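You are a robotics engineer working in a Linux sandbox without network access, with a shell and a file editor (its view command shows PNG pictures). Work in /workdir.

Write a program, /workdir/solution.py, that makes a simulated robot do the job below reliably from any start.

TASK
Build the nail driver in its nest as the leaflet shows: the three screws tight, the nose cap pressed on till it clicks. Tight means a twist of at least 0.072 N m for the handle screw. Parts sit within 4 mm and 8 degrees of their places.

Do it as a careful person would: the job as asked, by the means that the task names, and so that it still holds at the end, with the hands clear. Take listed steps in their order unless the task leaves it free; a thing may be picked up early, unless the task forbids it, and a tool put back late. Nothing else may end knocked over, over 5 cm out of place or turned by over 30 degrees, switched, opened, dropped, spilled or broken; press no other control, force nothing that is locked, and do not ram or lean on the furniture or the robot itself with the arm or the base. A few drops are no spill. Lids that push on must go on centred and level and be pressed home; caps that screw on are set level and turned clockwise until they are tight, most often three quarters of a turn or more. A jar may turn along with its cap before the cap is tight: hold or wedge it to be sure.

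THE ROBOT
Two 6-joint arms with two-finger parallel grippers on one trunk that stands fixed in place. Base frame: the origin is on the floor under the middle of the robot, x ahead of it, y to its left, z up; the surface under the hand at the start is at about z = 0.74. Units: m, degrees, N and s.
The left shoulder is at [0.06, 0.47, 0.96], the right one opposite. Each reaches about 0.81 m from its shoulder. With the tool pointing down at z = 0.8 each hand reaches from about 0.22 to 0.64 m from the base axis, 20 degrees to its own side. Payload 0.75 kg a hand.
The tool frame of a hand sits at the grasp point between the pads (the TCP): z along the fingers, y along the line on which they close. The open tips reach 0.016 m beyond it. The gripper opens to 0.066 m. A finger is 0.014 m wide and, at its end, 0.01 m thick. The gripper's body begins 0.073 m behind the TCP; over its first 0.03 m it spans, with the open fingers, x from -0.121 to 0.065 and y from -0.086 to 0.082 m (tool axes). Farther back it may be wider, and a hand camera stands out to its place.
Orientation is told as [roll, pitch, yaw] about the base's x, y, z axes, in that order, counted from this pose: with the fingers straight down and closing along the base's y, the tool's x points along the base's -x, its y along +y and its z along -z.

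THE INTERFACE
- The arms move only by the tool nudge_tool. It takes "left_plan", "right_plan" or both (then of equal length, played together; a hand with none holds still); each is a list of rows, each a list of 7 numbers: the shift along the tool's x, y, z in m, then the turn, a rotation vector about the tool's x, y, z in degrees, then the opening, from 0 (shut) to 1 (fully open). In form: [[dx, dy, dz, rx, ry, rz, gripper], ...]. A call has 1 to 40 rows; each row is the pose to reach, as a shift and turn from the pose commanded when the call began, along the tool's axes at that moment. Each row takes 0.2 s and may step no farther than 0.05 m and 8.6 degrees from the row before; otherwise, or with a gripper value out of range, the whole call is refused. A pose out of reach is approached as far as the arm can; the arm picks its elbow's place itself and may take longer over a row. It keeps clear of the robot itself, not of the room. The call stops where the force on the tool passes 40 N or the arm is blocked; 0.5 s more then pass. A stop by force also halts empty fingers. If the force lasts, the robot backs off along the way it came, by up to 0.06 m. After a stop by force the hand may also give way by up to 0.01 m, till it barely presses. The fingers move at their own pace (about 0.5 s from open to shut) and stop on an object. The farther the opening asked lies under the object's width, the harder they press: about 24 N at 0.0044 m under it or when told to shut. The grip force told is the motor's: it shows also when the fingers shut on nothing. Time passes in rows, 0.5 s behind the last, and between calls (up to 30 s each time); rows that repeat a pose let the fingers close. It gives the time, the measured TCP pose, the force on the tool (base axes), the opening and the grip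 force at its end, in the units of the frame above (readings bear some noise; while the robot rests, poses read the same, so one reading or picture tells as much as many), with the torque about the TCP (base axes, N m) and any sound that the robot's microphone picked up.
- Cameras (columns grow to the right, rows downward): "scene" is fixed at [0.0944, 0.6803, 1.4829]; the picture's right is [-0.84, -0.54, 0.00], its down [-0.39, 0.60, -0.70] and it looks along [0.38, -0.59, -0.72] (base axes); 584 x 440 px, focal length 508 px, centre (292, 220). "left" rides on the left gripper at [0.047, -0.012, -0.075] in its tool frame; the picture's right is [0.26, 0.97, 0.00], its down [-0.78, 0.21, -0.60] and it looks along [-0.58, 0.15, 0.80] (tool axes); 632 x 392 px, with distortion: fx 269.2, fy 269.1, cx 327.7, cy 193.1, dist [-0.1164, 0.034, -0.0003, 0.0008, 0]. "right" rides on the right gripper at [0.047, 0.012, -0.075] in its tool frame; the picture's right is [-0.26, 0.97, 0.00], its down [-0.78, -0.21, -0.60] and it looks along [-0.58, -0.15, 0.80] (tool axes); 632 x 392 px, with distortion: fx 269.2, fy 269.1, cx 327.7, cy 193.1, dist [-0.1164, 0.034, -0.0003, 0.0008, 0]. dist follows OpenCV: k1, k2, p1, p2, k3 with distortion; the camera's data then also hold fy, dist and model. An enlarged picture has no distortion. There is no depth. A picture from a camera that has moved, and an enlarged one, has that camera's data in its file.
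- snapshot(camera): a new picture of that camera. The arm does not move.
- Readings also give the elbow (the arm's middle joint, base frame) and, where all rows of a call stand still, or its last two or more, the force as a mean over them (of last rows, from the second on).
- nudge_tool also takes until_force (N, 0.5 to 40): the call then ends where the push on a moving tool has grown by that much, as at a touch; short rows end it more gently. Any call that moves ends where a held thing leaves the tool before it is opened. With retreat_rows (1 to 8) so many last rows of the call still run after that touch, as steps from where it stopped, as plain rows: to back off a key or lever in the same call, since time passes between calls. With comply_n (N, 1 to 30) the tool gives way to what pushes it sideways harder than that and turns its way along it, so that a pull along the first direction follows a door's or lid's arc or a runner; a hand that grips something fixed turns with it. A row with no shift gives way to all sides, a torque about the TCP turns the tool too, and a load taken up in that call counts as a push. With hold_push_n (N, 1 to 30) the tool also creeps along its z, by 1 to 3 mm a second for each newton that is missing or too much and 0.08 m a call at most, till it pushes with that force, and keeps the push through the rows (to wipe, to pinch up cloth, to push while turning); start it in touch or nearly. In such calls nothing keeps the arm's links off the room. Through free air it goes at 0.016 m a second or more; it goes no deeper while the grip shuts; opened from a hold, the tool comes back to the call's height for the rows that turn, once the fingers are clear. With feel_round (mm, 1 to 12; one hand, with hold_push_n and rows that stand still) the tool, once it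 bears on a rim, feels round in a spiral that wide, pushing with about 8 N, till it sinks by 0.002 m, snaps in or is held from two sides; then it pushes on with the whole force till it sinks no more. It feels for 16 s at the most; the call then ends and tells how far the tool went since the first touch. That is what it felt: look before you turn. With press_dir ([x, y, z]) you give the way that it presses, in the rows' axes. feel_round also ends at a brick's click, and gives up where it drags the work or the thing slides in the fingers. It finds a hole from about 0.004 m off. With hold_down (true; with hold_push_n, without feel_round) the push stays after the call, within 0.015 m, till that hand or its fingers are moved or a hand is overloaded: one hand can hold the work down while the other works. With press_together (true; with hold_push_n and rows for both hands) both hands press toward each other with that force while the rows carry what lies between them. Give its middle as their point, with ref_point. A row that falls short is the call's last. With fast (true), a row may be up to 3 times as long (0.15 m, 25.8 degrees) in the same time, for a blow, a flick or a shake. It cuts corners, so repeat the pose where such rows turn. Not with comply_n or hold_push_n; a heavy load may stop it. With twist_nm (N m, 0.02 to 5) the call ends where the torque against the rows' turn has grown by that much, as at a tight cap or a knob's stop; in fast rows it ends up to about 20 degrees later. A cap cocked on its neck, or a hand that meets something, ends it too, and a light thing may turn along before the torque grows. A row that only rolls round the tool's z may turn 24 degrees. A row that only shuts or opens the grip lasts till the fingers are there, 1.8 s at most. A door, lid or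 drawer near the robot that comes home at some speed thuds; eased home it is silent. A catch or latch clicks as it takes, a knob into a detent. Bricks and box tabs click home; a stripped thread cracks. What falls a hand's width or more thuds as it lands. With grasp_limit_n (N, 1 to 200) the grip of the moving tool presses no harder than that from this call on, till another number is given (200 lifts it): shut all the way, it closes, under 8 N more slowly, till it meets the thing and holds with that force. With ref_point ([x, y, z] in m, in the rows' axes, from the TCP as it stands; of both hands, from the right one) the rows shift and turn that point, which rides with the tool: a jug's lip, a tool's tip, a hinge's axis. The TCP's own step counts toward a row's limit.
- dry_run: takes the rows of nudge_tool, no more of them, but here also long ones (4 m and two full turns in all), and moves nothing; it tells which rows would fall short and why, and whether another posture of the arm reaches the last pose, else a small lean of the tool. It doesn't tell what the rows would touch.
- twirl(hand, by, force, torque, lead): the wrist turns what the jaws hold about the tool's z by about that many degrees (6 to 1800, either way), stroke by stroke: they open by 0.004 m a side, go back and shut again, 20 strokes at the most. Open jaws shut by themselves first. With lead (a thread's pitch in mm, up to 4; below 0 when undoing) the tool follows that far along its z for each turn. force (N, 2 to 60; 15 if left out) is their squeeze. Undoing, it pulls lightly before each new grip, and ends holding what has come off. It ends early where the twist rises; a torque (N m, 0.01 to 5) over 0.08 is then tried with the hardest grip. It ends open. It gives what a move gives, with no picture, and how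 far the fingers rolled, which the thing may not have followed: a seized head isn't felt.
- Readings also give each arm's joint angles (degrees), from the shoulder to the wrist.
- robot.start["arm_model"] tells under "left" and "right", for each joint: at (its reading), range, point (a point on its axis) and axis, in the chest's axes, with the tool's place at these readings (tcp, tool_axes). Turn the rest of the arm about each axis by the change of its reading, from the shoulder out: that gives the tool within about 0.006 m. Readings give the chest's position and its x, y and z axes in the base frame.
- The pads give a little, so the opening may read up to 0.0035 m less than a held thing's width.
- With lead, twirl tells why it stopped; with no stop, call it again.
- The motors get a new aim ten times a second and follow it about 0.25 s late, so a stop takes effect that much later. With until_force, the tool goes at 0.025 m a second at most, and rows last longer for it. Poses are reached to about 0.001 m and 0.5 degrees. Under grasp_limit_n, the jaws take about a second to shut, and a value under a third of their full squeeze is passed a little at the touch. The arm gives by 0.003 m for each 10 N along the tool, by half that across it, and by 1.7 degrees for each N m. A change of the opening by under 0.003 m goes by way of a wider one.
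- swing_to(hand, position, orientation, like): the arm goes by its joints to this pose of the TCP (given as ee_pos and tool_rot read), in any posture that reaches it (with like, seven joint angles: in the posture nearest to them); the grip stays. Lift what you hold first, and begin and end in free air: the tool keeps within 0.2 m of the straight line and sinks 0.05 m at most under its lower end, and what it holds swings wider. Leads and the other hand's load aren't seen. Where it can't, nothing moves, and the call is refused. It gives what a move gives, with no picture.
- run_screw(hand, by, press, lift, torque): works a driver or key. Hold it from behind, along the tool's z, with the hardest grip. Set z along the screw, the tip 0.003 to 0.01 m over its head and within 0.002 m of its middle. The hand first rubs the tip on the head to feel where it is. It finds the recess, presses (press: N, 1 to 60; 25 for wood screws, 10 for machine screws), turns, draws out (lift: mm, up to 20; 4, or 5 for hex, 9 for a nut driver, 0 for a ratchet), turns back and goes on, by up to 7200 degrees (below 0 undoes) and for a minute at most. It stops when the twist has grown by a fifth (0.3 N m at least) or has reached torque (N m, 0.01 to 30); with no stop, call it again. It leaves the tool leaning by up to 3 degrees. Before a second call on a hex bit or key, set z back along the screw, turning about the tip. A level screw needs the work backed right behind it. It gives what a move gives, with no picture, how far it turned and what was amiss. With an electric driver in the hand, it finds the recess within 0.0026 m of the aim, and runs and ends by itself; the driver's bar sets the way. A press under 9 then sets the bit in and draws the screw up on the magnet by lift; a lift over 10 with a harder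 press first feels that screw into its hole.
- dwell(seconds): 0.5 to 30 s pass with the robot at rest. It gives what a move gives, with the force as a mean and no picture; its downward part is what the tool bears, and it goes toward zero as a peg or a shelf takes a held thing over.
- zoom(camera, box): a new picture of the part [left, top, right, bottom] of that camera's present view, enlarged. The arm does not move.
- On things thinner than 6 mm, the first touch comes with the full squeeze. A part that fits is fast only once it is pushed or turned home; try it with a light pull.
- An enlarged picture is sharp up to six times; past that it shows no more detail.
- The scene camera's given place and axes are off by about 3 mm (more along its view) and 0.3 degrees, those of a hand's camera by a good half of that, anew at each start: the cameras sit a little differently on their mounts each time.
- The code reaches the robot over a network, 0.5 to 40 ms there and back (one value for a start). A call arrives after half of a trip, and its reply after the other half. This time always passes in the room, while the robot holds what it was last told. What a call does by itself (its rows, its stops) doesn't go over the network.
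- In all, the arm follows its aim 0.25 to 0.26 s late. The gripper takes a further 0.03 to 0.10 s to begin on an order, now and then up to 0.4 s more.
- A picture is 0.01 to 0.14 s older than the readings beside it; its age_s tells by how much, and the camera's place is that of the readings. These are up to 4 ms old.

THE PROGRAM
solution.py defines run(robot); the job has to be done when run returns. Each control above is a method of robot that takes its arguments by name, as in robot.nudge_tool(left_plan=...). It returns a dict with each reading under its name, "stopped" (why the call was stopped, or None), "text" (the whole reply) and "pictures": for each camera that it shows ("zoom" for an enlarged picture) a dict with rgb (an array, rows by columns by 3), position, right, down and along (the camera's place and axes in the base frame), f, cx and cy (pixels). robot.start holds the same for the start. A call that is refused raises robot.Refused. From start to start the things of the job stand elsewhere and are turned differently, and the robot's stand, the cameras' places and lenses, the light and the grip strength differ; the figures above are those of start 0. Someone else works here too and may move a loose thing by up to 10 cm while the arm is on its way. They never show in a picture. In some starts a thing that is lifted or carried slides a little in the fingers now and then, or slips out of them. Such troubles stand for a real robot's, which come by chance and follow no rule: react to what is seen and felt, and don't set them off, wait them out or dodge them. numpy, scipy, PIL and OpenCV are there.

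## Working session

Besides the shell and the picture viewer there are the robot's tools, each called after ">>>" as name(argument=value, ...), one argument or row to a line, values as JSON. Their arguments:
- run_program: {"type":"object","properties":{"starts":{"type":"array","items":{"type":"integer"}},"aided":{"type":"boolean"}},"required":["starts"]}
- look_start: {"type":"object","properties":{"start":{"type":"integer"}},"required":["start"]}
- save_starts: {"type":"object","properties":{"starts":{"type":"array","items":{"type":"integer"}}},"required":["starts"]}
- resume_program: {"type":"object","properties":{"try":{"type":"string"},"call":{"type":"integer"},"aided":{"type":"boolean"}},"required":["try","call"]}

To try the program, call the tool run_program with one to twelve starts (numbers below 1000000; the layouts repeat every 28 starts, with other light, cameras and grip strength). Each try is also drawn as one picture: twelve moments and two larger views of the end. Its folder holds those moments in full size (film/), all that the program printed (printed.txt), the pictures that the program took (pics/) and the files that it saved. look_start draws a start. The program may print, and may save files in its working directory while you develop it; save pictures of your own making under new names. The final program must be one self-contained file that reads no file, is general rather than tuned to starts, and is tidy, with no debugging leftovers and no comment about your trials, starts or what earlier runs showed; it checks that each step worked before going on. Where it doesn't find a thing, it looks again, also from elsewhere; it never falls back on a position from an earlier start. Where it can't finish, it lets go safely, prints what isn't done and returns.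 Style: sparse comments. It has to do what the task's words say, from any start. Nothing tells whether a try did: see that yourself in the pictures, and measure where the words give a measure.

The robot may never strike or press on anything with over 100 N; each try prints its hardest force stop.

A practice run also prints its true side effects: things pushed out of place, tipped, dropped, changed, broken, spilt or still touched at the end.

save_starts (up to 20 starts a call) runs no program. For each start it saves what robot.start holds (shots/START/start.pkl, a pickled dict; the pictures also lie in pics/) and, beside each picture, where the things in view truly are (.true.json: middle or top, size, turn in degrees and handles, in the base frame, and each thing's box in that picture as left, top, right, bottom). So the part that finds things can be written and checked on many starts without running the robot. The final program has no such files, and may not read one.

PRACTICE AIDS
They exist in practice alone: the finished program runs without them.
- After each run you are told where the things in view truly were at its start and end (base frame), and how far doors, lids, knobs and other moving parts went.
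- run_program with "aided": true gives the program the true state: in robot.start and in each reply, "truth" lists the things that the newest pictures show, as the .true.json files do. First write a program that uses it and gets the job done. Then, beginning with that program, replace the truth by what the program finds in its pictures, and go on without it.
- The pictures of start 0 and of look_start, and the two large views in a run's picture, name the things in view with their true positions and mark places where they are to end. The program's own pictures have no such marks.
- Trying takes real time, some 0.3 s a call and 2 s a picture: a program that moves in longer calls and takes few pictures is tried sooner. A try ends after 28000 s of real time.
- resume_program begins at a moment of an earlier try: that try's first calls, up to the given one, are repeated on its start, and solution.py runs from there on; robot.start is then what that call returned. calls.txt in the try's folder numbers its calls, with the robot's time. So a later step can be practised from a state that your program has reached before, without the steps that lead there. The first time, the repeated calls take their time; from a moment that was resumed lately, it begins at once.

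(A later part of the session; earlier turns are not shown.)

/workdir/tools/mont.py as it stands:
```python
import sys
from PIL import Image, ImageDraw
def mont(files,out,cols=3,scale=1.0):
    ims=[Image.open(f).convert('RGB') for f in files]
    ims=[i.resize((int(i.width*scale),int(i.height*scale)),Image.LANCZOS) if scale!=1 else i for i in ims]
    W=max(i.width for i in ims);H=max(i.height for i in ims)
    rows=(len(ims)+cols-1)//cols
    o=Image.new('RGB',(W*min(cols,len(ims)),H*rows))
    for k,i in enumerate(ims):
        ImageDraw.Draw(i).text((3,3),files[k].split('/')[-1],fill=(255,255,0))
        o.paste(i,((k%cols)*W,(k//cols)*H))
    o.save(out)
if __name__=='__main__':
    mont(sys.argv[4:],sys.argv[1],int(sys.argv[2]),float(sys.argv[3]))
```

```bash
cd /workdir; python3 tools/sum.py runs/042_* | cut -c1-420; cat tools/seg.sh
```

```text
196: aside:screw*2 pegged@179(1 [1,1,0] t0) tube@207(1 [0,0,0] t90) buffer@264(4 [-1,1,0] t90) ram@288(1 [-4,0,0] t90) slide ram@306(0 [6,1,0] t90) ramS@333(1 [1,0,0] t91) slide ram@352(0 [3,0,0] t90) slide ram@368(0 [0,1,0] t90) slide ram@391(0 [0,1,0] t90) buttonS@506(13 [0,1,-1] t90) button@545(3 [0,1,0] t9) drilled@581(3 [0,0,1] t0) screw@645(5 [0,1,4] t0) screw@677(2 [0,1,4] t0) screw@749(5 [0,0,4] t0) p P p P p
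197: aside:screw*2 slip LOST@137:screw aside:screw pegged@208(1 [0,-1,0] t0) tube@269(2 [-1,2,0] t90) buffer@302(3 [-1,1,0] t90) ram@338(4 [-6,1,0] t90) slide ram@358(0 [3,1,0] t90) slide ram@375(0 [4,1,0] t90) slide LOST@386:ram ram@389(0 [2,0,0] t90) slide ram@403(0 [5,1,0] t90) ramS@432(1 [0,1,-1] t90) slide ram@448(0 [-1,1,0] t90) buttonS@510(2 [-1,0,-1] t90) button@572(4 [-1,1,0] t6) drilled@616(3 [0,0,1] t0) sc
198: aside:screw pegged@155(2 [-2,2,0] t0) slip LOST@170:tube tube@180(0 thereNone [-3,42,-9] t89) LOST@240:tube tube@332(2 thereNone [-14,1,0] t90) LOST@457:tube LOST@674:tube LOST@893:tube LOST@913:tube LOST@956:tube !!<run_path>.Failed: the tube would not go into its place END@957 4881s undone
200: aside:screw pegged@161(3 [-3,-2,0] t0) tube@191(1 [0,-1,0] t90) buffer@229(3 [-1,0,-1] t90) ram@255(1 [-2,1,0] t90) slide ram@270(0 [6,1,0] t90) ramS@295(1 [4,1,0] t90) slide ram@306(0 [-2,1,0] t90) buttonS@335(1 [0,1,0] t89) button@375(3 [-1,1,0] t4) drilled@408(3 [0,0,1] t0) screw@444(2 [0,0,4] t0) screw@477(2 [0,-1,4] t0) screw@506(2 [0,0,4] t0) p P p*3 P p P p P back*2 snap*3 cap@710(1 [0,1,-1] t91) END@711 
201: 
204: aside:screw*2 pegged@178(2 [4,-3,0] t0) tube@210(1 [-1,1,0] t90) buffer@250(3 [-1,1,0] t90) ram@279(1 [-3,0,0] t90) slide ram@291(0 [8,1,0] t89) ramS@318(1 [3,0,0] t90) slide ram@336(0 [2,1,0] t90) slide ram@351(0 [0,0,0] t90) buttonS@383(1 [0,1,-1] t90) aside:button button@446(4 [0,1,0] t4) drilled@476(2 [0,0,1] t0) screw@508(2 [0,1,4] t0) screw@564(4 [0,1,4] t0) screw@595(3 [0,0,4] t0) p P p P p P p P p P p P 
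205: aside:screw*2 pegged@201(1 [-1,0,0] t0) tube@237(3 [-1,0,0] t90) buffer@278(3 [-1,0,0] t90) ram@304(1 [-4,0,0] t90) slide ram@320(0 [5,0,0] t90) ramS@352(1 [0,1,-1] t90) slide ram@367(0 [2,-1,0] t90) buttonS@412(2 [1,-1,-1] t90) button@477(8 [-2,0,0] t0) drilled@525(5 [0,0,1] t0) screw@563(2 [0,1,4] t0) screw@589(2 [0,0,4] t0) screw@616(2 [0,-1,4] t0) p P p P p P back*2 snap*3 cap@789(1 [0,1,-1] t91) END@790 417
208: aside:screw pegged@148(1 [0,-2,0] t0) tube@172(1 [-1,1,0] t90) buffer@213(4 [-1,1,0] t90) ram@238(1 [-3,0,0] t90) slide ram@251(0 [6,0,0] t90) slip LOST@260:ramS blocked ramS@302(2 [2,0,-1] t90) slide ram@318(0 [2,1,0] t90) slide ram@333(0 [1,1,0] t90) buttonS@364(1 [1,0,-1] t90) button@407(5 [-1,2,0] t0) drilled@438(3 [0,0,1] t0) screw@468(2 [0,0,4] t0) screw@496(2 [0,-1,4] t0) screw@523(2 [0,0,4] t0) p P p*2 P
212: missing['screw'] aside:screw pegged@230(1 [7,8,0] t0) tube@269(1 [-1,1,0] t90) buffer@311(4 [-1,1,0] t90) ram@338(1 [-3,1,0] t90) slide ram@352(0 [6,1,0] t90) ramS@382(2 [6,0,0] t90) slide ram@396(0 [3,1,0] t90) slide ram@413(0 [3,1,0] t90) slide ram@428(0 [2,1,0] t90) buttonS@484(2 [3,1,0] t89) button@527(4 [0,1,0] t5) drilled@559(2 [1,0,1] t0) screw@599(2 [0,0,4] t0) screw@628(2 [0,0,4] t0) screw@655(2 [0,-1,4
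214: 
217: 
218: 
#!/bin/sh
# seg.sh RUNDIR FROMCALL TOCALL [width]
awk -v a=$2 -v b=$3 '$1+0>=a && $1+0<=b && $2~/^[0-9]+s$/' $1/log.txt | sed 's/ [0-9]*s / /; s/  */ /g; s/\[ /[/g; s/ \]/]/g; s/stopped in row/row/; s/np.float64//g; s/array//g' | cut -c1-${4:-150}
```

```bash
cd /workdir; cat src/d_arm.py; python3 tools/sum.py runs/039_* runs/040_* runs/041_* runs/042_* 2>/dev/null | grep -o "^[0-9]*:\|slip [A-Za-z@0-9:]*" | tr '\n' ' '
```

```text
# ---------------------------------------------------------------- arms

UPPER, FORE, HAND, SPAN = np.array([0.06, 0, 0.3]), 0.3, 0.2, 66.0
STRETCH = 0.598
LOWEST = np.array([-170, -100, 5, -170, 12, -170]) * DEG
HIGHEST = np.array([170, 69, 172, 170, 122, 170]) * DEG
GIVE = np.array([0.2, 0.4, 0.22, 1.4, 0.6, 3.3])
NOTICED = np.array([0.05, 0.06, 0.1, 0.15, 0.12, 0.25]) * DEG
DOWN = np.diag([-1.0, 1, -1])


TIP = np.array([2.9, 0, 17.15])


def fingers(width):
    solids = []
    for s in (-1, 1):
        def cut(z, xs, ys):
            return [(x, s * (width / 2 + y), z) for x in xs for y in ys]
        solids += [Solid(cut(TIP[2], (-2.06, 7.93), (0.1, 1.94)) + cut(-20, (-15, 15.5), (3.6, 17.9)), DARK),
                   Solid(cut(-19, (-15, 15.5), (3, 17.9)) + cut(-38, (-22, 22), (4, 24))
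                         + cut(-47, (-26, 29), (5, 24)) + cut(-73, (-26, 29), (5, 24)))]
    return Shape(solids)


PALM = Shape([block((-22, 22), (-86, 86), (-103, -72)), block((20, 66), (-24, 24), (-94, -69)),
              Solid([(x, y, z) for x, z in ((-106, -94), (-121, -118), (-80, -142), (-30, -135), (-30, -85))
                     for y in (-26, 26)]),
              block((-34, 34), (-34, 34), (-235, -100))])
FINGER_POINTS = np.vstack([s.cloud(step * MM) for s, step in zip(fingers(0).solids, (2, 6, 2, 6))])
PALM_POINTS = PALM.cloud(12)
OPEN = fingers(SPAN)
HAND_POINTS = np.vstack([PALM.cloud(22), OPEN.cloud(15)])
FOREARM_POINTS = Shape([block((-30, 30), (-30, 30), (-200, 30))]).cloud(15)


class Lost(Failed):
    """A part is not where it was thought to be, or has left the fingers."""


class Blocked(Failed):
    """An arm cannot get to where it is wanted."""


class Arm:
    """One arm. Its joints sag and stick, so each command leads the wanted angles by a learned amount."""

    def __init__(self, robot, name):
        self.robot, self.name = robot, name
        self.side = s = 1 if name == 'right' else -1
        self.shoulder = np.array([0.06, -s * 0.47, 0.96])
        axes = np.array([[-s * .2562, .9666, 0], [-.7756, -s * .2058, -.5966], [-.5767, -s * .1527, .8025]])
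        self.mount = frame(rot(rotvec(axes.T)), (0.0471, s * 0.0126, -0.075))
        self.offsets = np.zeros(6)
        self.learned = np.zeros((3, 6))
        self.opening, self.load, self.clicked = SPAN, 0.0, False
        self.held = self.hold = self.held_width = None
        self.read(robot.start)
        self.aim, self.adrift = self.angles, True

    def read(self, reply):
        self.angles = np.delete(reply[self.name + '_joint angles'], 2) * DEG
        self.width = reply[self.name + '_grip_width'] / MM
        return reply

    @property
    def joints(self):
        return self.angles + self.offsets

    @property
    def pose(self):
        return self.forward(self.joints)

    def links(self, q):
        waist = rot(Z * self.side * q[0])
        fore = waist @ rot(Y * (q[1] + q[2]))
        return waist @ rot(Y * q[1]), fore, fore @ rot(Z * self.side * q[3]) @ rot(Y * q[4]) @ rot(Z * self.side * q[5])

    def forward(self, q):
        upper, fore, tool = self.links(q)
        return frame(tool, self.shoulder + upper @ UPPER + FORE * fore[:, 2] + HAND * tool[:, 2])

    def forearm(self, T):
        return frame(self.links(self.inverse(T))[1], T[:3, 3] - HAND * T[:3, 2])

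    def body(self, T):
        """Points on the hand, the forearm and what is held."""
        return np.vstack([apply(T, HAND_POINTS), apply(self.forearm(T), FOREARM_POINTS)]
                         + ([apply(T @ self.hold, self.held.points)] if self.held else []))

    def stretch(self, T):
        return norm(T[..., :3, 3] - HAND * T[..., :3, 2] - self.shoulder, axis=-1)

    def inverse(self, T):
        """The joint angles for a pose, or for the nearest one within reach."""
        wrist = T[:3, 3] - HAND * T[:3, 2] - self.shoulder
        upper, bend = norm(UPPER), np.arctan2(UPPER[0], UPPER[2])
        elbow = np.arccos((min(norm(wrist), STRETCH + 0.003) ** 2 - upper ** 2 - FORE ** 2) / (2 * upper * FORE))
        lift = np.arccos(unit(wrist)[2]) - np.arctan2(FORE * np.sin(elbow), upper + FORE * np.cos(elbow)) - bend
        waist = np.arctan2(wrist[1], wrist[0])
        M = (rot(Z * waist) @ rot(Y * (lift + elbow + bend))).T @ T[:3, :3]
        return np.array([self.side * waist, lift, elbow + bend, self.side * np.arctan2(M[1, 2], M[0, 2]),
                         np.arccos(np.clip(M[2, 2], -1, 1)), self.side * np.arctan2(M[2, 1], -M[2, 0])])

    def reaches(self, T, margin=0, beyond=0.0):
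        wrist = T[:3, 3] - HAND * T[:3, 2]
        if not 0.25 < self.stretch(T) < STRETCH + beyond or (wrist[0] < 0.2 - 3 * beyond and abs(wrist[1]) < 0.35):
            return False
        q = self.inverse(T) - self.offsets
        return bool((np.minimum(q - LOWEST, HIGHEST - q) > margin * DEG * np.array([1, 0.2, 1, 1, 1, 1])).all())

    def strain(self, T):
        """How awkward tool poses are; infinite out of reach."""
        stretch, lean = self.stretch(T), np.arccos(np.clip(-T[..., 2, 2], -1, 1)) / DEG
        cost = (lean / 35) ** 2 + (np.maximum(stretch - 0.555, 0) / 0.02) ** 2
        return np.where((stretch < STRETCH - 0.007) & (lean < 75), cost, np.inf)

    def lead(self, q, way, force=np.zeros(3)):
        """How far the command must lie beyond the joints to move them this way (0: to stay) against a force."""
        upper, fore, tool = self.links(q)
        axes = np.array([self.side * Z, upper[:, 1], upper[:, 1], self.side * fore[:, 2],
                         fore @ rot(Z * self.side * q[3]) @ Y, self.side * tool[:, 2]])
        levers = HAND * tool[:, 2] + np.outer([1, 1, 1, 0, 0, 0], FORE * fore[:, 2])
        levers[:2] += upper @ UPPER
        torque = np.sum(axes * np.cross(levers, force + self.load * Z), axis=1)
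        out = np.sin(q[1] + 0.2) - 0.7
        sag = np.r_[0, -1.42 - 1.1 * out, -0.25, 0.5 * axes[3:] @ np.cross(tool[:, 2], Z)]
        friction = np.array([0.16, 1.2 + 0.6 * out, 0.5, 0.17, 0.3, 0.3])
        return (sag + way * friction + GIVE * torque) * DEG + self.learned[np.int32(way), np.arange(6)]

    def settle(self):
        """Makes the commanded pose known again, without moving."""
        aim = self.angles + self.lead(self.joints, np.zeros(6))
        T = self.forward(aim)
        try:
            reply = self.read(self.robot.swing_to(
                hand=self.name, position=T[:3, 3].tolist(),
                orientation=Rotation.from_matrix(T[:3, :3] @ DOWN).as_euler('xyz', degrees=True).tolist()))
        except self.robot.Refused as refusal:
            log('REFUSED', refusal)
            return
        self.aim, self.adrift = (self.angles, True) if reply['stopped'] else (aim, False)

    def steps(self, a, b):
        """Joint angles from a to b, in steps that are short enough for rows."""
        d = untwist(inv(self.forward(a)) @ self.forward(b))
        n = int(max(norm(d[:3]) / 0.045, norm(d[3:]) / (7.8 * DEG))) + 1
        if n == 1:
            return [b]
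        points = np.linspace(a, b, n + 1)
        return sum((self.steps(*pair) for pair in zip(points, points[1:])), [])

    def play(self, aims, **options):
        """Sends commanded joint angles."""
        start, steps = self.pose, sum((self.steps(*pair) for pair in zip([self.aim, *aims], aims)), [])
        for first in range(0, len(steps), 40):
            back = inv(self.forward(self.aim))
            rows = [untwist(back @ self.forward(q)) for q in steps[first:first + 40]]
            plan = [[*d[:3], *d[3:] / DEG, self.opening / SPAN] for d in rows]
            reply = self.read(self.robot.nudge_tool(**{self.name + '_plan': plan}, **options))
            self.aim = steps[first:first + 40][-1]
            self.clicked |= 'snap' in reply['text'] or 'click' in reply['text']
            if reply['stopped'] or 'out of reach' in reply['text'] or 'would meet' in reply['text']:
                log('STOP', reply['stopped'], '%.3f' % self.stretch(self.pose), said(reply))
                self.aim, self.adrift = self.angles, True
                break
        if self.held and self.width < self.held_width - 3:
            part, self.held, self.load = self.held, None, 0.0
            part.trail = np.array([apply(T @ self.hold, part.shape.middle) for T in (start, self.pose)])
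            raise Lost(part)
        return reply

    def follow(self, path, free=True, force=None, seconds=0.4, bearing=np.zeros(3)):
        """Moves along a list of joint angles, ends with a push if asked, and rests with the joints unstrained."""
        aims, way, anchor = [], np.zeros(6), self.joints
        for q in path:
            moved = abs(q - anchor) > NOTICED
            way = np.where(moved, np.sign(q - anchor), way)
            if not aims:
                aims.append(anchor + self.lead(anchor, way))
            anchor = np.where(moved, q, anchor)
            aims.append(q + self.lead(q, way, bearing))
        if force is not None:
            aims += [q + self.lead(q, way, force * t) for t in (0.25, 0.5, 0.75, 1)]
        aims += aims[-1:] * round(seconds / 0.2) + [q + self.lead(q, np.zeros(6))]
        reply = self.play(np.array(aims) - self.offsets)
        if free and self.adrift:
            self.settle()
        elif free:
            miss = np.clip(q - self.joints, -0.5 * DEG, 0.5 * DEG) * abs(way)
            self.learned[np.int32(way), np.arange(6)] += 0.25 * miss
            self.learned[0] = self.learned[1:].mean(axis=0)
        return reply

    def straight(self, goal, step=0.012, start=None):
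        start = self.pose if start is None else start
        move, spin = goal[:3, 3] - start[:3, 3], rotvec(goal[:3, :3] @ start[:3, :3].T)
        n = int(max(norm(move) / step, norm(spin) / (5 * DEG))) + 1
        return [self.inverse(frame(rot(spin * t) @ start[:3, :3], start[:3, 3] + move * t))
                for t in np.arange(1, n + 1) / n]

    def sweep(self, goal, start=None):
        """A path by the joints, with the hand's height changing evenly."""
        start = self.pose if start is None else start
        a, b = self.inverse(start), self.inverse(goal)
        n = int(max(norm(goal[:3, 3] - start[:3, 3]) / 0.03, abs(b - a).max() / (6 * DEG))) + 1
        path = []
        for t in np.arange(1, n + 1) / n:
            T = self.forward(a + (b - a) * t)
            T[2, 3] = max(T[2, 3], start[2, 3] + (goal[2, 3] - start[2, 3]) * t)
            path.append(self.inverse(T))
        return path

    def miss(self, goal):
        """How far, in mm, the fingertips or the held part's leading point are from where this pose puts them."""
        point = apply(self.hold, self.held.lead) if self.held else TIP * MM
        return (apply(goal, point) - apply(self.pose, point)) / MM

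    def go(self, goal, within=np.inf, step=0.012):
        """Goes straight through free air to a pose, and corrects until it is `within` so many mm."""
        for _ in range(5):
            if not self.follow(self.straight(goal, step))['stopped'] and norm(self.miss(goal) * (1, 1, 0.6)) < within:
                break

    def feel(self, goal, step=0.004):
        """Goes slowly toward a pose, as far as what it meets lets it."""
        self.follow(self.straight(goal, step), False)

    def rub(self, goal):
        """Circles wider and wider round a pose with a light push; tells whether what is held has slipped in."""
        height = self.pose[2, 3]
        for radius in (1.5, 2.3, 3.1, 3.9, 4.8):
            ring = np.vstack([circle(-MM * Z, radius * MM, Z, 10)] * 2)[:14]
            poses = [frame(p=p) @ goal @ turn(Z, np.sin(1.1 * k + 3 * radius)) for k, p in enumerate(ring)]
            self.follow([self.inverse(T) for T in poses], False, seconds=0.2, bearing=-1.5 * Z)
            log('rub', radius, (self.pose - goal)[:3, 3] / MM, '%.1f' % ((height - self.pose[2, 3]) / MM))
            if self.pose[2, 3] < height - 1.6 * MM:
                return True
        return False

    def push(self, goal, force, seconds):
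        """Goes to a pose, presses on what the hand meets there, and eases off again."""
        return self.follow([self.inverse(goal)], False, force, seconds)

    def grip(self, opening, **options):
        self.opening = float(np.clip(opening, 0, SPAN))
        return self.play([self.aim] * 3, **options)

    def take(self, part, hold):
        self.held, self.hold, self.held_width, self.load = part, hold, self.width, part.weight
        self.clicked = False

    def let_go(self, gap):
        self.held, self.load = None, 0.0
        self.grip(self.held_width + 2 + gap)

    def picture(self, box):
        return self.robot.zoom(camera=self.name, box=[int(v) for v in box])['pictures']['zoom']
140: slip LOST@405:ram 142: slip LOST@292:ram 143: 147: 150: slip LOST@212:tube 151: slip LOST@261:ram slip LOST@272:ram slip LOST@296:ram 153: 156: slip LOST@247:ram slip LOST@296:ram 158: slip LOST@240:ram slip LOST@251:ram slip LOST@272:ram 161: slip LOST@287:ram slip LOST@299:ram slip LOST@321:ram 162: slip LOST@279:ram slip LOST@323:ram slip LOST@374:ram slip LOST@399:ram slip LOST@436:ram 166: slip LOST@282:ram slip LOST@305:ram slip LOST@321:ram slip LOST@332:ram slip LOST@343:ram slip LOST@354:ram 168: 170: 176: 178: 179: 183: 184: 186: 187: 189: 190: 194: 168: 170: 176: 178: 179: 183: 184: 186: 187: 189: 190: 194: 196: 197: slip LOST@137:screw 198: slip LOST@170:tube 200: 201: 204: 205: 208: slip LOST@260:ramS 212: 214: 217: 218: 
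```

```bash
cd /workdir; tools/seg.sh runs/042_start198 160 345 170 | grep -v "align\|stopover" | head -60; cat tools/vdev.py
```

```text
167 pick miss [0.57 0.71 1.04] width 16.3
169 lifted [0.56] [-0.74 0.35 2.19 0.37 -1.65 -0.6]
170 STOP row 13 (right hand): the held thing left the tool; the commanded pose is now the measured one 0.459 (['stopped in row 13 (right hand): the held thing left the to
170 LOST tube Lost [([0.541, -0.202, 0.786], 90, -17.0)]
174 check tube 4 [0.27] [0.17 0.17 0.11 0.11 0.17 0.1 0.01 0.15 0.16 0.12] [-0. 0. 6.] T[-3, 42, -9] t89 y-12.0
177 check tube 0 [0.17 0.12] [0.14 0.14 0.09 0.09 0.12 0.09 0.03 0.06 0.1 0.09] [-0. 0. 0.] T[-3, 42, -9] t89 y-12.0
180 check tube 0 [0.12 0.17] [0.14 0.14 0.07 0.06 0.06 0.07 0.05 0.01 0.07 0.06] [-0. 0. 0.] T[-3, 42, -9] t89 y-12.0
180 TRUTH tube None [-0. 0. 0.] T[-3, 42, -9] t89 y-12.0
180 FIND tube [538.24 -205.1 784.57 407.09 -180.52 797.91]
186 inspect tube [538.24 -205.1 755.] 3 0.39 (([551.09, -220.37, 760.9]), ([0., 0., 1.]))
203 inspect tube [460. -122. 752.9] 6 0.48 (([437.77, -115.74, 758.]), ([0., 0., 1.]))
210 inspect tube [436. -236. 752.9] 3 0.35 (([442.05, -207.4 , 752.9]), ([0., 0., 1.]))
218 inspect tube [436. -68. 758.] 2 0.55 (([435.44, -97.83, 758.]), ([0., 0., 1.]))
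225 inspect tube [438. -8. 758.] 3 0.52 (([437.6 , -27.17, 758.]), ([0., 0., 1.]))
225 PLAN tube ('right', 2.73, 6, 0.0, ([0.28, -0.57, -0.77]), ([0.34, 0. , -0.94]))
227 sight tube 0.53 [1.8 -8.27 -0.3 -0.06 -0.01 -1.26]
238 pick miss [-4.52 -5.56 -14.11] width 0.0
240 LOST tube Lost [([0.453, -0.175, 0.754], 89, -12.0)]
240 FIND tube [435.44 -97.83 758.]
247 inspect tube [435.44 -97.83 755.] 3 0.48 (([436.06, -115.37, 758.]), ([0., 0., 1.]))
264 inspect tube [442. -234. 760.9] 3 0.54 (([448.3 , -192.79, 752.9]), ([0., 0., 1.]))
270 inspect tube [448. -122. 752.9] 4 0.52 (([435.42, -118.14, 758.]), ([0., 0., 1.]))
277 inspect tube [436. -60. 758.] 1 0.27 (([443.29, -97.95, 752.9]), ([0., 0., 1.]))
283 inspect tube [332. -120. 758.] 2 0.25 (([298.66, -114.99, 758.]), ([0., 0., 1.]))
289 inspect tube [352. 10. 758.] 1 0.51 (([361.17, 19.94, 758.]), ([0., 0., 1.]))
289 PLAN tube ('right', 0.02, 6, 0.0, ([0. , 0.09, -1.]), ([0., 0., -1.]))
292 sight tube 0.53 [-0.63 0.37 0.11 0. 0.01 -0.27]
298 pick miss [-0.29 0.19 0.09] width 16.0
300 lifted [0.52] [0.9 0.06 1.44 0.05 4.6 0.56]
304 over left [0.64 0.28] [-0.01 -0.11 0.48 -0.08 -0.58 0.1]
314 step 3 [-0.59 0.2 1.4] high -6.9 4.2 [0.58 0.34] [0.04 0.02 -0.51 0.04 4.82 0.09] T[-12, 1, 2] t90 y0.0
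317 step 5 [1.22 -0.53 -2.29] high 2.2 2.4 [0.61 0.5] [0.2 0.07 -0.54 -0.07 0.02 -0.03] T[-14, 1, 3] t86 y5.0
317 arrived True 0.0
322 check tube 0 [0.45 0.44] [0.44 0.44 0.34 0.26 0.33 0.29 0.28 0.36 0.12 0.08] [-0. 0. 0.] T[-14, 1, 0] t90 y1.0
326 check tube 0 [0.42] [0.42 0.42 0.33 0.34 0.35 0.32 0.27 0.24 0.15 0.15] [-0. 0. 0.] T[-14, 1, 0] t90 y1.0
329 check tube 0 [0.42 0.45] [0.44 0.44 0.36 0.34 0.31 0.31 0.27 0.35 0.15 0.13] [-0. 0. 0.] T[-14, 1, 0] t90 y1.0
332 check tube 0 [0.45 0.48] [0.46 0.46 0.39 0.3 0.35 0.34 0.33 0.35 0.13 0.13] [0.71 0.46 0.11] T[-14, 1, 0] t90 y1.0
332 TRUTH tube None [-0. 0. 0.] T[-14, 1, 0] t90 y1.0
332 FIND tube [407.96 -180.61 763.]
338 inspect tube [407.96 -180.61 755.] 4 0.40 (([434.57, -160.68, 758.]), ([0., 0., 1.]))
exec(open('/workdir/tools/sdev.py').read())
BB=Bench(Stub())
def loadview(f):
    r=pickle.load(open(f,'rb'));bl=[]
    for n,T in r['blockers']:
        bl.append((BB.part(n).shape if isinstance(n,str) else (PALM if n>70 else fingers(n)),T))
    v=View(dict(rgb=cv2.imdecode(r['rgb'],1),f=r['f'],cx=r['centre'][0]+.5,cy=r['centre'][1]+.5),r['pose'],bl)
    v.rec=r;return v
def rawview(f):
    j=json.load(open(f.replace('.png','.json')));j=j.get('camera',j) if isinstance(j.get('camera'),dict) else j
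    p=dict(j,rgb=cv2.imread(f)[...,::-1].copy());return View(p,campose(p))
```

```bash
cd /workdir; cat tools/sdev.py; ls runs/042_start198/ | grep "^v0\(16\|18\|29\|30\).*jpg" | tr '\n' ' '; grep -h "sight tube\|check tube" runs/042_*/log.txt | cut -c1-60 | grep -v "^[2-9][0-9][0-9][0-9]" | awk '{print $3,$4,$5,$6,$7}' | tr '\n' ';' | cut -c1-900
```

```text
exec(open('/workdir/tools/dev.py').read())
class Stub:
    def __init__(s): s.start=pickle.load(open('/workdir/shots/0/start.pkl','rb'))
LOGS={int(f.split('start')[1].split('/')[0]):f for f in sorted(glob.glob('/workdir/runs/01[34]_start*/log.pkl'))}
def load(s):
    log=pickle.load(open(LOGS[s],'rb'));B=Bench(Stub());T={}
    for l in log:
        a=getattr(B,l['arm']);a.mount=l['mount'];p=l['pic']
        if p['rgb'].ndim<3: p['rgb']=cv2.imdecode(p['rgb'],1)
        B.shots.append(Shot(a,l['angles'],l['width'],p))
        for t in l['truth']:
            L=T.setdefault(t['name'],[])
            if not any(np.allclose(t['centre'],u['centre'],atol=.003) for u in L): L.append(t)
    return B,T
def truenest(T):
    st=T['striker stand'][0]['centre'] if 'striker stand' in T else T['rusty striker'][0]['centre']
    return flat(st[0]+.02,st[1]-.515,.746,-np.pi/2)
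def calibrated(s):
    B,T=load(s);f='/tmp/cal%d.pkl'%s
    import os
    if not os.path.exists(f):
        Survey(B).find_nest();pickle.dump((B.left.offsets,B.right.offsets,B.nest.pose),open(f,'wb'))
    B.left.offsets,B.right.offsets,B.nest.pose=pickle.load(open(f,'rb'));return B,T
def picture(S,z):
    return np.dstack([S.mosaic(z,[v.soft[...,c]-10 for v in S.views]) for c in range(3)])[::-1,::-1]
def truepose(t,name):
    c=np.array(t['centre']);y=t.get('yaw',0)*DEG
    if 'half' in name: return flat(c[0],c[1],TABLE,y)@shift(-75,42.5)
    return flat(*c,y)
v0169_031.jpg v0180_034.jpg v0186_035.jpg v0186_036.jpg v0186_037.jpg v0292_069.jpg v0300_070.jpg v0303_071.jpg v0304_072.jpg v0307_073.jpg v0308_074.jpg sight tube 0.68 [ 1.05;check tube 0 [0.5 0.73];sight tube 0.59 [ 0.01;check tube 0 [0.64 0.64];sight tube 0.58 [-0.41 -0.46;check tube 4 [0.27] [0.17;check tube 0 [0.17 0.12];check tube 0 [0.12 0.17];sight tube 0.53 [ 1.8;sight tube 0.53 [-0.63 0.37;check tube 0 [0.45 0.44];check tube 0 [0.42] [0.42;check tube 0 [0.42 0.45];check tube 0 [0.45 0.48];sight tube 0.63 [ 4.2;sight tube 0.51 [ 4.6;sight tube 0.31 [ 4.68;sight tube 0.41 [ 1.73;sight tube 0.34 [ 1.35;sight tube 0.60 [-0.92 0.32;check tube 0 [0.72 0.68];sight tube 0.75 [-0.29 -0.;check tube 0 [0.51 0.73];sight tube 0.70 [ 0.94;check tube 0 [0.68 0.48];sight tube 0.78 [0.02 0.64;check tube 0 [0.7 0.84];sight tube 0.60 [ 0.9;check tube 0 [0.78 0.66];
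```

```bash
cd /workdir; python3 tools/mont.py /tmp/m.jpg 3 0.8 runs/042_start198/v0186_03[567].jpg runs/042_start198/v0292_069.jpg runs/042_start198/v0300_070.jpg runs/042_start198/v0304_072.jpg
```

```text
(no output)
```

View /tmp/m.jpg

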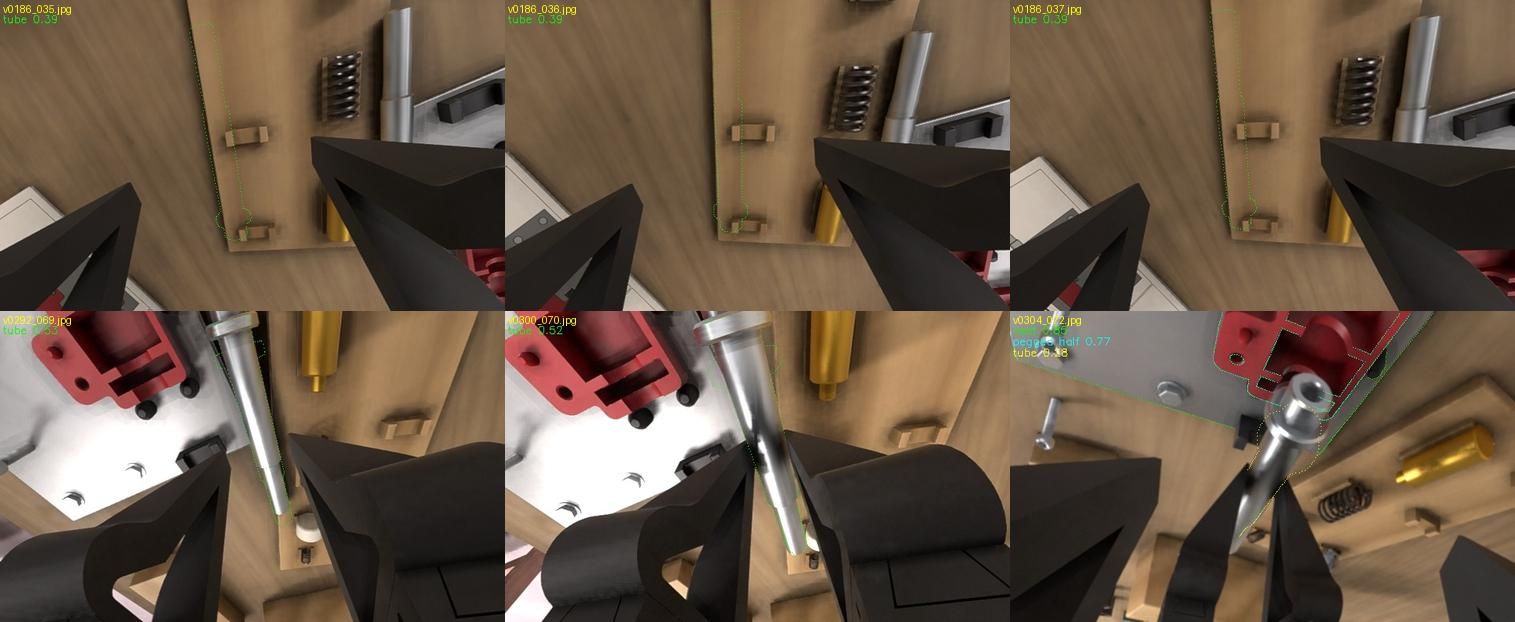

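```bash
cd /workdir; for d in runs/03[0-9]_* runs/04*; do [ -f $d/log.txt ] && grep -A1 "left the tool" $d/log.txt | grep LOST | grep -v "LOST ram L" | sed "s|^|${d#runs/} |" | cut -c1-120; done; echo; tools/seg.sh runs/042_start197 130 165 150 | grep -v "align\|stopover"; tools/seg.sh runs/042_start208 256 302 150 | grep -v "align\|stopover" | head -24
```

```text
031_start58 166 246s LOST tube [([0.541, -0.202, 0.762], 90, -17.0)]
035_start84 561 1323s LOST ram [([0.507, -0.036, 0.784], 90, -3.0)]
035_start84 849 1981s LOST ram spring [([0.412, 0.057, 0.762], 76, -165.0)]
035_start86 326 936s LOST ram [([0.42, -0.081, 0.802], 94, 8.0)]
038_start118 191 1230s LOST pegged half Lost(<<run_path>.Part object at 0x7fd502425940>) [([0.365, 0.2, 0.777], 0, -61.0
038_start139 138 1079s LOST tube Lost(<<run_path>.Part object at 0x7ff13bb7a850>) [([0.612, -0.252, 0.789], 90, -7.0)]
039_start150 212 769s LOST tube Lost  [([0.563, -0.104, 0.787], 90, 11.0)]
042_start197 137 1139s LOST screw Lost  [([0.448, -0.169, 0.76], 0, 127.0), ([0.389, -0.111, 0.749], 84, -24.0), ([0.409
042_start198 170 1229s LOST tube Lost  [([0.541, -0.202, 0.786], 90, -17.0)]
042_start208 260 1601s LOST ram spring Lost  [([0.488, -0.09, 0.783], 90, 2.0)]

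136 pick miss [-0.65 -0.37 -1.82] width 8.1
137 STOP row 7 (right hand): the held thing left the tool; the commanded pose is now the measured one 0.577 (['stopped in row 7 (right hand): the held
137 LOST screw Lost [([0.448, -0.169, 0.76], 0, 127.0), ([0.389, -0.111, 0.749], 84, -24.0), ([0.409, -0.26, 0.754], 0, -64.0)]
137 FIND screw [391.54 -106.94 748.64 391.3 -107.23 774.17]
144 inspect screw [391.54 -106.94 755.] 4 0.63 (([392.49, -97.6 , 748.64]), ([-1. , 0. , 0.1]))
144 ASIDE screw 0 ('right', ([224.34, -71.72, 8.45]))
146 sight screw 0.68 [-0.23 -0.1 -0.01 -0.01 -0.05 -0.16]
154 pick miss [-0.63 -0.66 -1.12] width 8.0
161 set down [-0.37 0.2 0.51]
163 TRUTH [([0.448, -0.169, 0.76], 0, 127.0), ([0.392, -0.098, 0.749], 84, -34.0), ([0.409, -0.26, 0.754], 0, -64.0)]
163 FIND screw [389.63 -209.72 754.45]
257 pick miss [0.64 0.43 0.17] width 16.5
259 lifted [0.83] [0.83 0.1 -1.48 -0.06 -0.12 0.16]
260 STOP row 9 (right hand): the held thing left the tool; the commanded pose is now the measured one 0.554 (['stopped in row 9 (right hand): the held
260 LOST ram spring Lost [([0.488, -0.09, 0.783], 90, 2.0)]
260 FIND ram spring [490.15 -89.49 785.81 446.58 7.08 778.23]
262 BLOCKED right [-5.76 -0.51 -29.66] 0.532
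270 inspect ram spring [490.15 -89.49 755.] 6 0.79 (([490.39, -85.72, 757.]), ([0., 0., 1.]))
270 PLAN ram spring ('right', 2.31, 6, 4.0, ([0.42, 0. , -0.91]), ([0.42, 0. , -0.91]))
272 sight ram spring 0.72 [-1.12 -0.31 0.33 -0.01 0.01 1.06]
277 pick miss [1.13 -0.11 0.49] width 16.5
279 lifted [0.83] [-0.22 0.07 -2.22 0.11 -0.06 -0.17]
283 over left [0.85 0.85] [-0.86 0.06 1.4 0.49 -0.28 -0.8]
293 step 3 [2.84 1.76 -0.91] high 0.8 1.1 [0.79 0.83] [1.25 0.07 0.55 -0.06 0.32 -0.04] T[-1, -2, 8] t91 y3.0
296 step 5 [-0.5 0.38 -0.04] high -0.2 0.3 [0.79 0.75] [-0.09 -0.17 0.16 -0.18 -0.55 0.07] T[2, 0, 7] t90 y1.0
296 arrived True 6.9
301 check ram spring 0 [0.76 0.82] [0.79] [0.48 0.13 -0.41] T[2, 0, -1] t90 y-1.0
302 TRUTH ram spring True [0.48 0. 0.] T[2, 0, -1] t90 y-1.0
302 SLIDE ram ('left', 0.05, 6, 0, 0)
```

```bash
cd /workdir; tools/seg.sh runs/042_start197 700 900 170 | grep -v "stopover" | head -70
```

```text
702 step 3 [0.78 -0.75 -3.05] high 2.9 3.2 [0.88 0.82] [0.64 0.15 -0.79 -0.24 2.47 -0.14] T[0, 1, 13] t4 y-155.0
709 align [0.15 -0.32 -0.42] [0.88 0.94] [0.07 -0.01 0.17 -0.24 1.86 -0.03]
712 step 3 [-1.98 0.46 2.84] high -3.3 -2.6 [0.9 0.84] [-0.76 -0.17 0.63 0.37 -4.74 0.14] T[0, 0, 19] t0 y-155.0
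715 step 3 [0.48 -0.2 -2.11] high 1.9 2.3 [0.92 0.92] [0.47 0.11 -0.47 -0.2 2.87 -0.09] T[0, 1, 13] t4 y-155.0
715 arrived True 4.0
720 rise 0.70 [-0.04 -0.2 4.58] T[0, 0, 4] t0 y-151.0
720 rise 0.83 [-0.89 -0.19 9.49] T[0, 0, 4] t0 y-151.0
721 TRUTH screw True [0. 0. 7.03] T[0, 0, 4] t0 y-151.0
721 CHECKPOINT screw1 cpu 261 {'swing_to': 3, 'nudge_tool': 1696, 'zoom': 650}
721 PLAN screw ('left', 8.0, 3, 8.0, ([0.49, -0.26, -0.83]), ([-0.82, 0. , -0.57]))
724 sight screw 0.69 [-0.08 -2.4 -1.46 5.23 0.01 -0.42]
734 pick miss [-1.73 0.65 -3.7] width 0.0
736 LOST screw Lost [([0.391, -0.211, 0.754], 0, 141.0), ([0.392, -0.098, 0.749], 84, -34.0), ([0.434, -0.117, 0.774], 0, -151.0)]
736 FIND screw [392.49 -97.6 748.64]
743 inspect screw [392.49 -97.6 755.] 4 0.20 (([420.12, -114.11, 759.55]), ([0., 0., 1.]))
760 inspect screw [388. -136. 759.55] 4 0.54 (([394.16, -142.84, 748.64]), ([-1. , 0. , 0.1]))
766 inspect screw [438. -34. 759.55] 2 0.30 (([440.47, -54. , 748.64]), ([-1. , 0. , 0.1]))
772 inspect screw [436. -90. 759.55] 1 0.36 (([432.04, -72.08, 759.55]), ([0., 0., 1.]))
778 inspect screw [474. -150. 759.55] 2 0.29 (([498.46, -132.15, 759.55]), ([0., 0., 1.]))
784 inspect screw [490. -116. 759.55] 3 0.30 (([488.63, -96.95, 748.64]), ([-1. , 0. , 0.1]))
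832 inspect screw [402. -146. 748.64] 4 0.83 (([393.72, -142.04, 748.64]), ([-1. , 0. , 0.1]))
832 PLAN screw ('right', 5.01, 6, 7.5, ([0.58, 0. , -0.81]), ([-0.77, 0. , -0.64]))
834 sight screw 0.86 [0.06 0.41 -0.77 0.46 -0.03 -0.03]
842 pick miss [-0.77 0.42 -2.34] width 8.1
847 over left [0.92 0.93] [0.17 0.12 -0.89 -0.76 -2.21 0.78]
854 align [-0.75 2.07 2.81] [0.83 0.71] [0.09 -0.03 -0.05 0.08 -1.24 -0.08]
861 align [-1.3 0.87 2.58] [0.79 0.7] [-0.03 -0.03 0.06 0.08 -0.18 -0.08]
868 align [-0.74 1.49 1.4] [0.82 0.61] [0.01 -0.02 -0.05 -0.02 0.17 0.02]
874 align [-0.23 -0.38 -0.46] [0.92 0.73] [0.32 0.17 -0.54 0.06 1.12 0.15]
877 step 3 [0.06 0.57 -1.24] high 1.2 1.3 [0.83 0.77] [-0.4 -0.16 0.57 0.19 0.15 -0.18] T[-1, -1, 22] t0 y-135.0
880 step 3 [-0.14 0.45 -0.67] high 0.6 0.7 [0.8 0.83] [0.64 0.11 -1. 0.13 0.23 -0.22] T[-1, -1, 12] t1 y-135.0
880 arrived True 7.5
885 rise 0.69 [0.09 0.26 4.5] T[0, 0, 4] t0 y-135.0
885 rise 0.75 [0.39 -0.25 5.35] T[0, 0, 4] t0 y-135.0
886 TRUTH screw True [-0. -0. 4.92] T[0, 0, 4] t0 y-135.0
886 CHECKPOINT screw2 cpu 297 {'swing_to': 3, 'nudge_tool': 2091, 'zoom': 796}
886 PLAN screw ('right', 0.5, 6, 4.0, ([0., 0., -1.]), ([0., 0., -1.]))
888 sight screw 0.79 [-0.34 0.38 0.14 -0.06 0.02 -5.53]
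896 pick miss [0.46 0.3 -0.21] width 7.8
```

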